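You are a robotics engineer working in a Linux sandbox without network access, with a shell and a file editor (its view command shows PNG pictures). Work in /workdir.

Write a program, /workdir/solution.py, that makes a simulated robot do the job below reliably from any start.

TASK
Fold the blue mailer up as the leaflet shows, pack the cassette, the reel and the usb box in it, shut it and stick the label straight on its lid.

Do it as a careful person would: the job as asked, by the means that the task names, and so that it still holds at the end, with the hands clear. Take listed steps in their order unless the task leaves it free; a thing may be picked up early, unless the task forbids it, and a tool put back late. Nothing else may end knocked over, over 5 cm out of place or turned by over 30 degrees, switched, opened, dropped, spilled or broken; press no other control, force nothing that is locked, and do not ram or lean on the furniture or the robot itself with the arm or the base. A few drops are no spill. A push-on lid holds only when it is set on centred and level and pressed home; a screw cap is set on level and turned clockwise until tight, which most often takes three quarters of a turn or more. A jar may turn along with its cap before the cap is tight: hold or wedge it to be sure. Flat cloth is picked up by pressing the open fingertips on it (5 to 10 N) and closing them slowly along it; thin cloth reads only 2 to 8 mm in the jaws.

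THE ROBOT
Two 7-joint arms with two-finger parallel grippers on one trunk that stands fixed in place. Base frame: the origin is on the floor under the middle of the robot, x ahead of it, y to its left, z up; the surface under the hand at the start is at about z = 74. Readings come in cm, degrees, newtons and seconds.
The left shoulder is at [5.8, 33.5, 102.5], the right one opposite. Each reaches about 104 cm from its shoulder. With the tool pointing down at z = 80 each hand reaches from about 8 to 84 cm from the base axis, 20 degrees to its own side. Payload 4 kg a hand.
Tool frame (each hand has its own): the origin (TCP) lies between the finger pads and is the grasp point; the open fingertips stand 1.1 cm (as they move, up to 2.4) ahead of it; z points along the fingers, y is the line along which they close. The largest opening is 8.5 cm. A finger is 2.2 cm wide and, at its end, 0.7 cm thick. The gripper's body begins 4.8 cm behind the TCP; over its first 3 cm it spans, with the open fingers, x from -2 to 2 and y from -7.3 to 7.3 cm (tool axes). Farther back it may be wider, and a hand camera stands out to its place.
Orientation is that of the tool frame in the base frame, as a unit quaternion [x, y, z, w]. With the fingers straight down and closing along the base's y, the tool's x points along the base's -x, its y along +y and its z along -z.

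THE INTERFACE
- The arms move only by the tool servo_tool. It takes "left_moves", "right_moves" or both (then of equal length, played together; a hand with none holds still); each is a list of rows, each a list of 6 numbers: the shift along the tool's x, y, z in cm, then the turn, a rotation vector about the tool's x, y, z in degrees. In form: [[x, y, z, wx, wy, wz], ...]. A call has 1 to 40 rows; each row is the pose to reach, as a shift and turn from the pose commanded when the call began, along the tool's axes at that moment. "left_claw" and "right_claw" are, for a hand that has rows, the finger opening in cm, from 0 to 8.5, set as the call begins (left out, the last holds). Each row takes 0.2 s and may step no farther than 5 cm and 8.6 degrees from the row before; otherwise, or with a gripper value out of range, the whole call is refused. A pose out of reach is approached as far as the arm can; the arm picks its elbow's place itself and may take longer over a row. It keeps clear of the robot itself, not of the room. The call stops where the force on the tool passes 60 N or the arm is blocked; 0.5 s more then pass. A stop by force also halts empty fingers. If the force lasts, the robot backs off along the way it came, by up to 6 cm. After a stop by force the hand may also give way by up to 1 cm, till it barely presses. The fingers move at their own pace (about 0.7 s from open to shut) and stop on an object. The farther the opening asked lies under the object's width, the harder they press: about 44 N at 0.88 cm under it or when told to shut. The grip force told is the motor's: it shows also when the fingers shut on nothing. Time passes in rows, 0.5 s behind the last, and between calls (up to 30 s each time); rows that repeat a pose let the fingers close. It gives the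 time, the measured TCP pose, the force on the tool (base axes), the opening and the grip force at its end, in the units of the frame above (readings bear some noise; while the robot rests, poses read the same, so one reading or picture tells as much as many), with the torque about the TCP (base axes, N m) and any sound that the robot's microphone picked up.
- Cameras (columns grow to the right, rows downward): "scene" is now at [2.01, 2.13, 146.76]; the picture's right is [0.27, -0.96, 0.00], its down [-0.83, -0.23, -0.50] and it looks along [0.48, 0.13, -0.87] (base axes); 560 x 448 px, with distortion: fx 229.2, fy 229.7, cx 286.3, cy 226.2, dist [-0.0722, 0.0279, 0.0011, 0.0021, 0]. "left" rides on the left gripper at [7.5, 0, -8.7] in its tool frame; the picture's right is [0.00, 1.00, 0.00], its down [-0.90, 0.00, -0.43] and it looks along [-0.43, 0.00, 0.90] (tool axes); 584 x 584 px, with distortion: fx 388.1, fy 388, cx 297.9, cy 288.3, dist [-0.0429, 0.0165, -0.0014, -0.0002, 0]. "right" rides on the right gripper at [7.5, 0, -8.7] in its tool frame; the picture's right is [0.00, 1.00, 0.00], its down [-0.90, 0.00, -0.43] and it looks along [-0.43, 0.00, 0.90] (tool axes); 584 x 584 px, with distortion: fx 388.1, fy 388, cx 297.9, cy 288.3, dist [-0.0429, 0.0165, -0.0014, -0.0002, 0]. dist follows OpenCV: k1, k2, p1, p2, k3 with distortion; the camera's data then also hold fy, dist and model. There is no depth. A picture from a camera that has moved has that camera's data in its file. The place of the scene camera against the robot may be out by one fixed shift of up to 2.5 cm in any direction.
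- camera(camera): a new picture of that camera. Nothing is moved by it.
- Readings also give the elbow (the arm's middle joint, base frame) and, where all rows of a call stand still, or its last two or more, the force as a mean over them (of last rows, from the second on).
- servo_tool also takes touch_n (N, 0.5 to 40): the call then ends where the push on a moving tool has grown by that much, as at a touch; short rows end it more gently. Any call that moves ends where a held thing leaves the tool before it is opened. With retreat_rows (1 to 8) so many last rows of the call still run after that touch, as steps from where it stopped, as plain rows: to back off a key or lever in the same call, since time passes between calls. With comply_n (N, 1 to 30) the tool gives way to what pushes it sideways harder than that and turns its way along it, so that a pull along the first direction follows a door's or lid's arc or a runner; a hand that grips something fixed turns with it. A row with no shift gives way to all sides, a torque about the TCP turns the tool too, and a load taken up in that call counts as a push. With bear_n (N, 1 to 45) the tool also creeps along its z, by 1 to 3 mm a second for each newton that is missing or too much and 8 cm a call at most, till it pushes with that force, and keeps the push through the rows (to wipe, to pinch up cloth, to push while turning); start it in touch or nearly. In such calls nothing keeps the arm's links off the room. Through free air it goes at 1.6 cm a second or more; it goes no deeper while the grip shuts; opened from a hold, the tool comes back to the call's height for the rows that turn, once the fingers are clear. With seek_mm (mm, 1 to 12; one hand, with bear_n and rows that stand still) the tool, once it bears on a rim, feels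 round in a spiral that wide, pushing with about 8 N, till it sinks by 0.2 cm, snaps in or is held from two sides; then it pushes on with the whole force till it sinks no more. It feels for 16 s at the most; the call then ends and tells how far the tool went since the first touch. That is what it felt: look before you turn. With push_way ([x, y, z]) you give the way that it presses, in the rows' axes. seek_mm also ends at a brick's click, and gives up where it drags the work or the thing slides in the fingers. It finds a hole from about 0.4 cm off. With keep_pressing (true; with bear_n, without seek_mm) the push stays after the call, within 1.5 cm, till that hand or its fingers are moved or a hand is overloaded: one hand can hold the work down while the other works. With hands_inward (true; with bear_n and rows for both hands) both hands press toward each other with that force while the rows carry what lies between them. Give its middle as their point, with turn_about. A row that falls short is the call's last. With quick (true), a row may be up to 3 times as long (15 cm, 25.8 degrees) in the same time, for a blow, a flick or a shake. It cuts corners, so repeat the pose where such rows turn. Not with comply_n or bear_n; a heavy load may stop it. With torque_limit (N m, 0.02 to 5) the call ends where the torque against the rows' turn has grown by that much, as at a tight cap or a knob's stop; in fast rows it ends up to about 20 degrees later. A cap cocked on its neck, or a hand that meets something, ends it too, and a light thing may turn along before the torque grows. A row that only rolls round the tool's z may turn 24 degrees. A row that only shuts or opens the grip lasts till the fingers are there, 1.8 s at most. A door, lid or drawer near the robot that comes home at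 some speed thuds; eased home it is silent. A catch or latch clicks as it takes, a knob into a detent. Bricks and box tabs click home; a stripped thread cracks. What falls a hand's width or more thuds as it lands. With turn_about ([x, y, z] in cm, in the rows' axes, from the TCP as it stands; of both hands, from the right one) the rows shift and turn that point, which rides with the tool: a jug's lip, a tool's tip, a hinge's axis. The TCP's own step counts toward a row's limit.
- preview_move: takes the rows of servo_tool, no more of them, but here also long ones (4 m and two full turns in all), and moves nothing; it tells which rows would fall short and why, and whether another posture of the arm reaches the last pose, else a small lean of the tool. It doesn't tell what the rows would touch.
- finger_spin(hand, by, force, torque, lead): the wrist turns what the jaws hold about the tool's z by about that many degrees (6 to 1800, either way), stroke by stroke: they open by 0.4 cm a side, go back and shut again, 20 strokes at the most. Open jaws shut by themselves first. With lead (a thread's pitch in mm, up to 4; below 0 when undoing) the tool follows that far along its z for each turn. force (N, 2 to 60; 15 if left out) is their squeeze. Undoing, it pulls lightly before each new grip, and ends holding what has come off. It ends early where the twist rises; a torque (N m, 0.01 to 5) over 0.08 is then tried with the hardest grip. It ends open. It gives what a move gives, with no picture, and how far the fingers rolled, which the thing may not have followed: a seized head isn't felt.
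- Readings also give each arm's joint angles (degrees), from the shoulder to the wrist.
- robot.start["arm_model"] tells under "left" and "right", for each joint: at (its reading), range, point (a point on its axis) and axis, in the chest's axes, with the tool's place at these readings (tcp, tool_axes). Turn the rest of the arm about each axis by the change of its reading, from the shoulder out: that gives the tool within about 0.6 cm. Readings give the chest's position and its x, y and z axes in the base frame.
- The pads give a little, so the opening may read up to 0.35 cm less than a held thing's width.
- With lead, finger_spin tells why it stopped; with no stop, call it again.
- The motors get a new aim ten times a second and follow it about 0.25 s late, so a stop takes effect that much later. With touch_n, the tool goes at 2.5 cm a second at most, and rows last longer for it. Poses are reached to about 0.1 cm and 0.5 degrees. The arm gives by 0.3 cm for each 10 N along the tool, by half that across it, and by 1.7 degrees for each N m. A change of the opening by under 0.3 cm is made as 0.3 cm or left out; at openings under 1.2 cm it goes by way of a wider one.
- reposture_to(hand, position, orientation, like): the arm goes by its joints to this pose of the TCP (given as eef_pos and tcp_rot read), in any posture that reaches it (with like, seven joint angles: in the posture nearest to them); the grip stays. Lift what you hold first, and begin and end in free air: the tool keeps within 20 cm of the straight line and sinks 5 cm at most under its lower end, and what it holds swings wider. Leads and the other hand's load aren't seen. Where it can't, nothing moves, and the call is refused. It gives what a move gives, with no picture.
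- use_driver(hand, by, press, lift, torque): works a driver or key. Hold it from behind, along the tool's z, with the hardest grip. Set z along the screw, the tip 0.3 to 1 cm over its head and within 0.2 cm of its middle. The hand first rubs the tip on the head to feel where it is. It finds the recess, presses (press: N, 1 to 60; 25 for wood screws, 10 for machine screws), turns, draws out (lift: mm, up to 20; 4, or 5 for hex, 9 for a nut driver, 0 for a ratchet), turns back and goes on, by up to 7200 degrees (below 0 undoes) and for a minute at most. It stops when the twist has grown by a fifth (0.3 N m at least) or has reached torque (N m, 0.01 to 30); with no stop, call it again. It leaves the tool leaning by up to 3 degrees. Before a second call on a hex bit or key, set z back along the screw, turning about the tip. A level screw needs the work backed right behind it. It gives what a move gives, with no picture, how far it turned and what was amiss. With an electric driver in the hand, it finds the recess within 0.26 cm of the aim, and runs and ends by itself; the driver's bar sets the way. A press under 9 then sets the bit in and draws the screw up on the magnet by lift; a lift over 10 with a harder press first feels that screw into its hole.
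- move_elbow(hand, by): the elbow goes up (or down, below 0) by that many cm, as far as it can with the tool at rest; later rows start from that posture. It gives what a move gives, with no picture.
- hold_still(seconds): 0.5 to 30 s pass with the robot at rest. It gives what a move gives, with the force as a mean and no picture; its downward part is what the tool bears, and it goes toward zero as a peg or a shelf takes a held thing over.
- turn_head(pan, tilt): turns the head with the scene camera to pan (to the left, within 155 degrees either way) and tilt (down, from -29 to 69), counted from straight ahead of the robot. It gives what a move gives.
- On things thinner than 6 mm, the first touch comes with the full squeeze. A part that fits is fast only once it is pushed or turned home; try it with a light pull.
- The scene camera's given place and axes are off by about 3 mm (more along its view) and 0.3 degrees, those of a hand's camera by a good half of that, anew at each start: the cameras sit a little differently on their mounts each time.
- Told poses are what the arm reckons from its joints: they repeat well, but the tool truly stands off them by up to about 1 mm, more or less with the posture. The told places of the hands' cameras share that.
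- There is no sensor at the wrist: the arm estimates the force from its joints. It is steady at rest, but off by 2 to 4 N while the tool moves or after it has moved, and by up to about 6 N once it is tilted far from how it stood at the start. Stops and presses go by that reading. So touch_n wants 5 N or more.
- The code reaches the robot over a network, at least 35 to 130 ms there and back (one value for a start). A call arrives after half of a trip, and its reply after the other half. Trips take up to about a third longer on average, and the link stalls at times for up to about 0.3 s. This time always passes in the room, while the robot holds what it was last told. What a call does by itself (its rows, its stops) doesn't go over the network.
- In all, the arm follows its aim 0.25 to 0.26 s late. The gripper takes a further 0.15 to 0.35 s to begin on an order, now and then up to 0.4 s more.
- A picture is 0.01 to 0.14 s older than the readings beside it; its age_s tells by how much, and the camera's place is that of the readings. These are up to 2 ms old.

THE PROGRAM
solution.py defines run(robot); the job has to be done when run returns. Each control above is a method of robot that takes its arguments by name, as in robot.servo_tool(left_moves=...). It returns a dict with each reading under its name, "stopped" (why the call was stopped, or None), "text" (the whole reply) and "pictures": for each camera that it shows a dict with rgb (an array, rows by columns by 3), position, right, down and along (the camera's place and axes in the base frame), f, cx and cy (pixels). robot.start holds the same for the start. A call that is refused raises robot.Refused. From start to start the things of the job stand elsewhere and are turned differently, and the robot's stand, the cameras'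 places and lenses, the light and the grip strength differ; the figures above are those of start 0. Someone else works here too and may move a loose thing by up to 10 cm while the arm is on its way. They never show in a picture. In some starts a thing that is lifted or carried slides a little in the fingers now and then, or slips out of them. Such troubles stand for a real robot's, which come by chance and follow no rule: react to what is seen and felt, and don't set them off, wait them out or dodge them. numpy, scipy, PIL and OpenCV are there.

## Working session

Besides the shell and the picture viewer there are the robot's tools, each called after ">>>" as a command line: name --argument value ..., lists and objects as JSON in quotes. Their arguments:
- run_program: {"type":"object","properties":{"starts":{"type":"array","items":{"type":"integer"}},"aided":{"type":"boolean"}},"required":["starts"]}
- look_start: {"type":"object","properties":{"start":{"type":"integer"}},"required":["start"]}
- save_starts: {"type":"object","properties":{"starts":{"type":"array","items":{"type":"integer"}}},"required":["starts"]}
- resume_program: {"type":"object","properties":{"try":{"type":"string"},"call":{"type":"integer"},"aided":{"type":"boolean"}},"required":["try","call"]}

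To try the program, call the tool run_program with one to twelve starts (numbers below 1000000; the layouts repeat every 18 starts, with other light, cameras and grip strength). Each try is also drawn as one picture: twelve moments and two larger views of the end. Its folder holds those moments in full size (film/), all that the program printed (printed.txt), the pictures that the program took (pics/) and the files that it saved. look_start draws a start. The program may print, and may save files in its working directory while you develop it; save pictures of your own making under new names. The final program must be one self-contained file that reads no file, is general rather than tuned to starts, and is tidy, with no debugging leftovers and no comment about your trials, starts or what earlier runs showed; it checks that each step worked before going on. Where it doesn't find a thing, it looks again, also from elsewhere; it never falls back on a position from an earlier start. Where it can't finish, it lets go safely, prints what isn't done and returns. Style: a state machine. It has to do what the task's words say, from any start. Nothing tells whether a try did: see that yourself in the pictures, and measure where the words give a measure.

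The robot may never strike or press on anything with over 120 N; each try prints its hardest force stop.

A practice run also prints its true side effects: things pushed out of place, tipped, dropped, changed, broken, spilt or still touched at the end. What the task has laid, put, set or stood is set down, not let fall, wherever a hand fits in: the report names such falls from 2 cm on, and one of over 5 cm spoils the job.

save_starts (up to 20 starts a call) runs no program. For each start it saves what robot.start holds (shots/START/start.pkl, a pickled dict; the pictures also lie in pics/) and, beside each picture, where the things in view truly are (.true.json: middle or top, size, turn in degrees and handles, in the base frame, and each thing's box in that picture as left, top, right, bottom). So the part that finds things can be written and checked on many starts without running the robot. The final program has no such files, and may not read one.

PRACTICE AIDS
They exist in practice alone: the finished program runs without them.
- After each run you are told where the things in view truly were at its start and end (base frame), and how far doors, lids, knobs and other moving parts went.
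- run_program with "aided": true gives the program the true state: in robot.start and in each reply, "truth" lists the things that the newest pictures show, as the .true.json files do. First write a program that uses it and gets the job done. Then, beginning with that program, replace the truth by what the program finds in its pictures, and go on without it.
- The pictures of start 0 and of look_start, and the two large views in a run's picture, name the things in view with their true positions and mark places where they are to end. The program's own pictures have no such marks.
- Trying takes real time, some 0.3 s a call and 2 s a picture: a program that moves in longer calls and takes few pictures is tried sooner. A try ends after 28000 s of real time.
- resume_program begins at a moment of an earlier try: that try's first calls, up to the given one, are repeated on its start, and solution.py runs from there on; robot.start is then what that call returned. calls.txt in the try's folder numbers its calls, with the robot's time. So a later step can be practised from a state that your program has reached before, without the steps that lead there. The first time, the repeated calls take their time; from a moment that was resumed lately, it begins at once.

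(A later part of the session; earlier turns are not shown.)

View /workdir/start0/pics/000_scene.png

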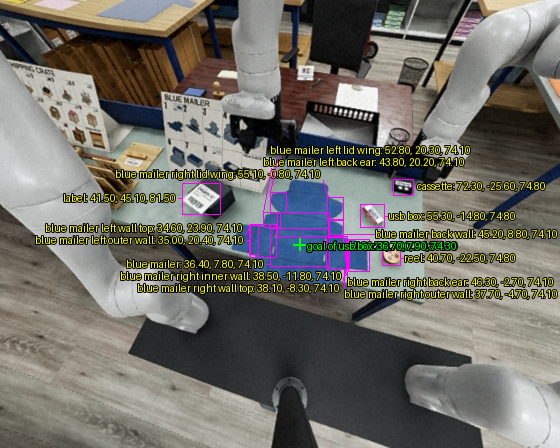

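View /workdir/pics/leaf.png

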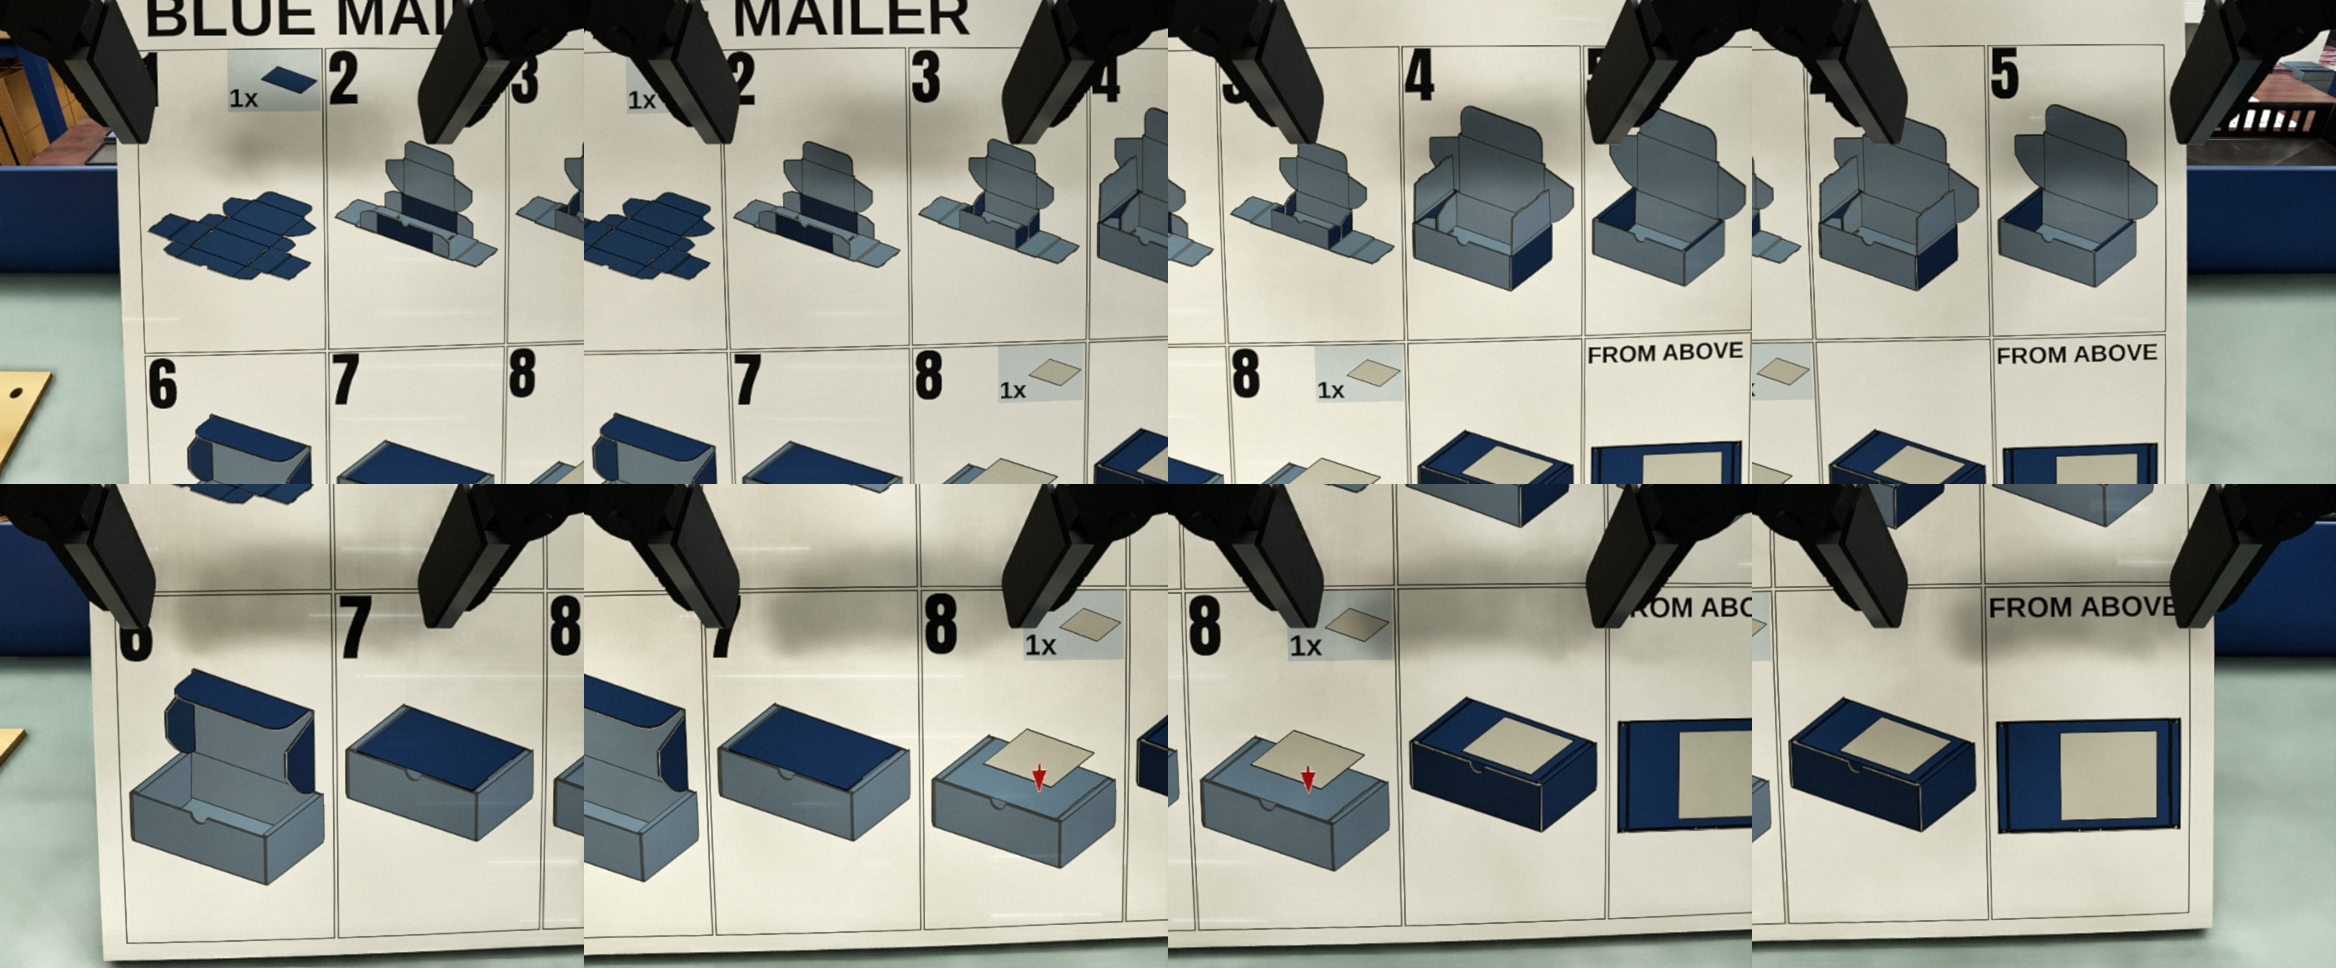

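```bash
cd /workdir; md5sum solution.py
```

```text
b30e10d94bb3eedb56a93c498f13a7ea  solution.py
```

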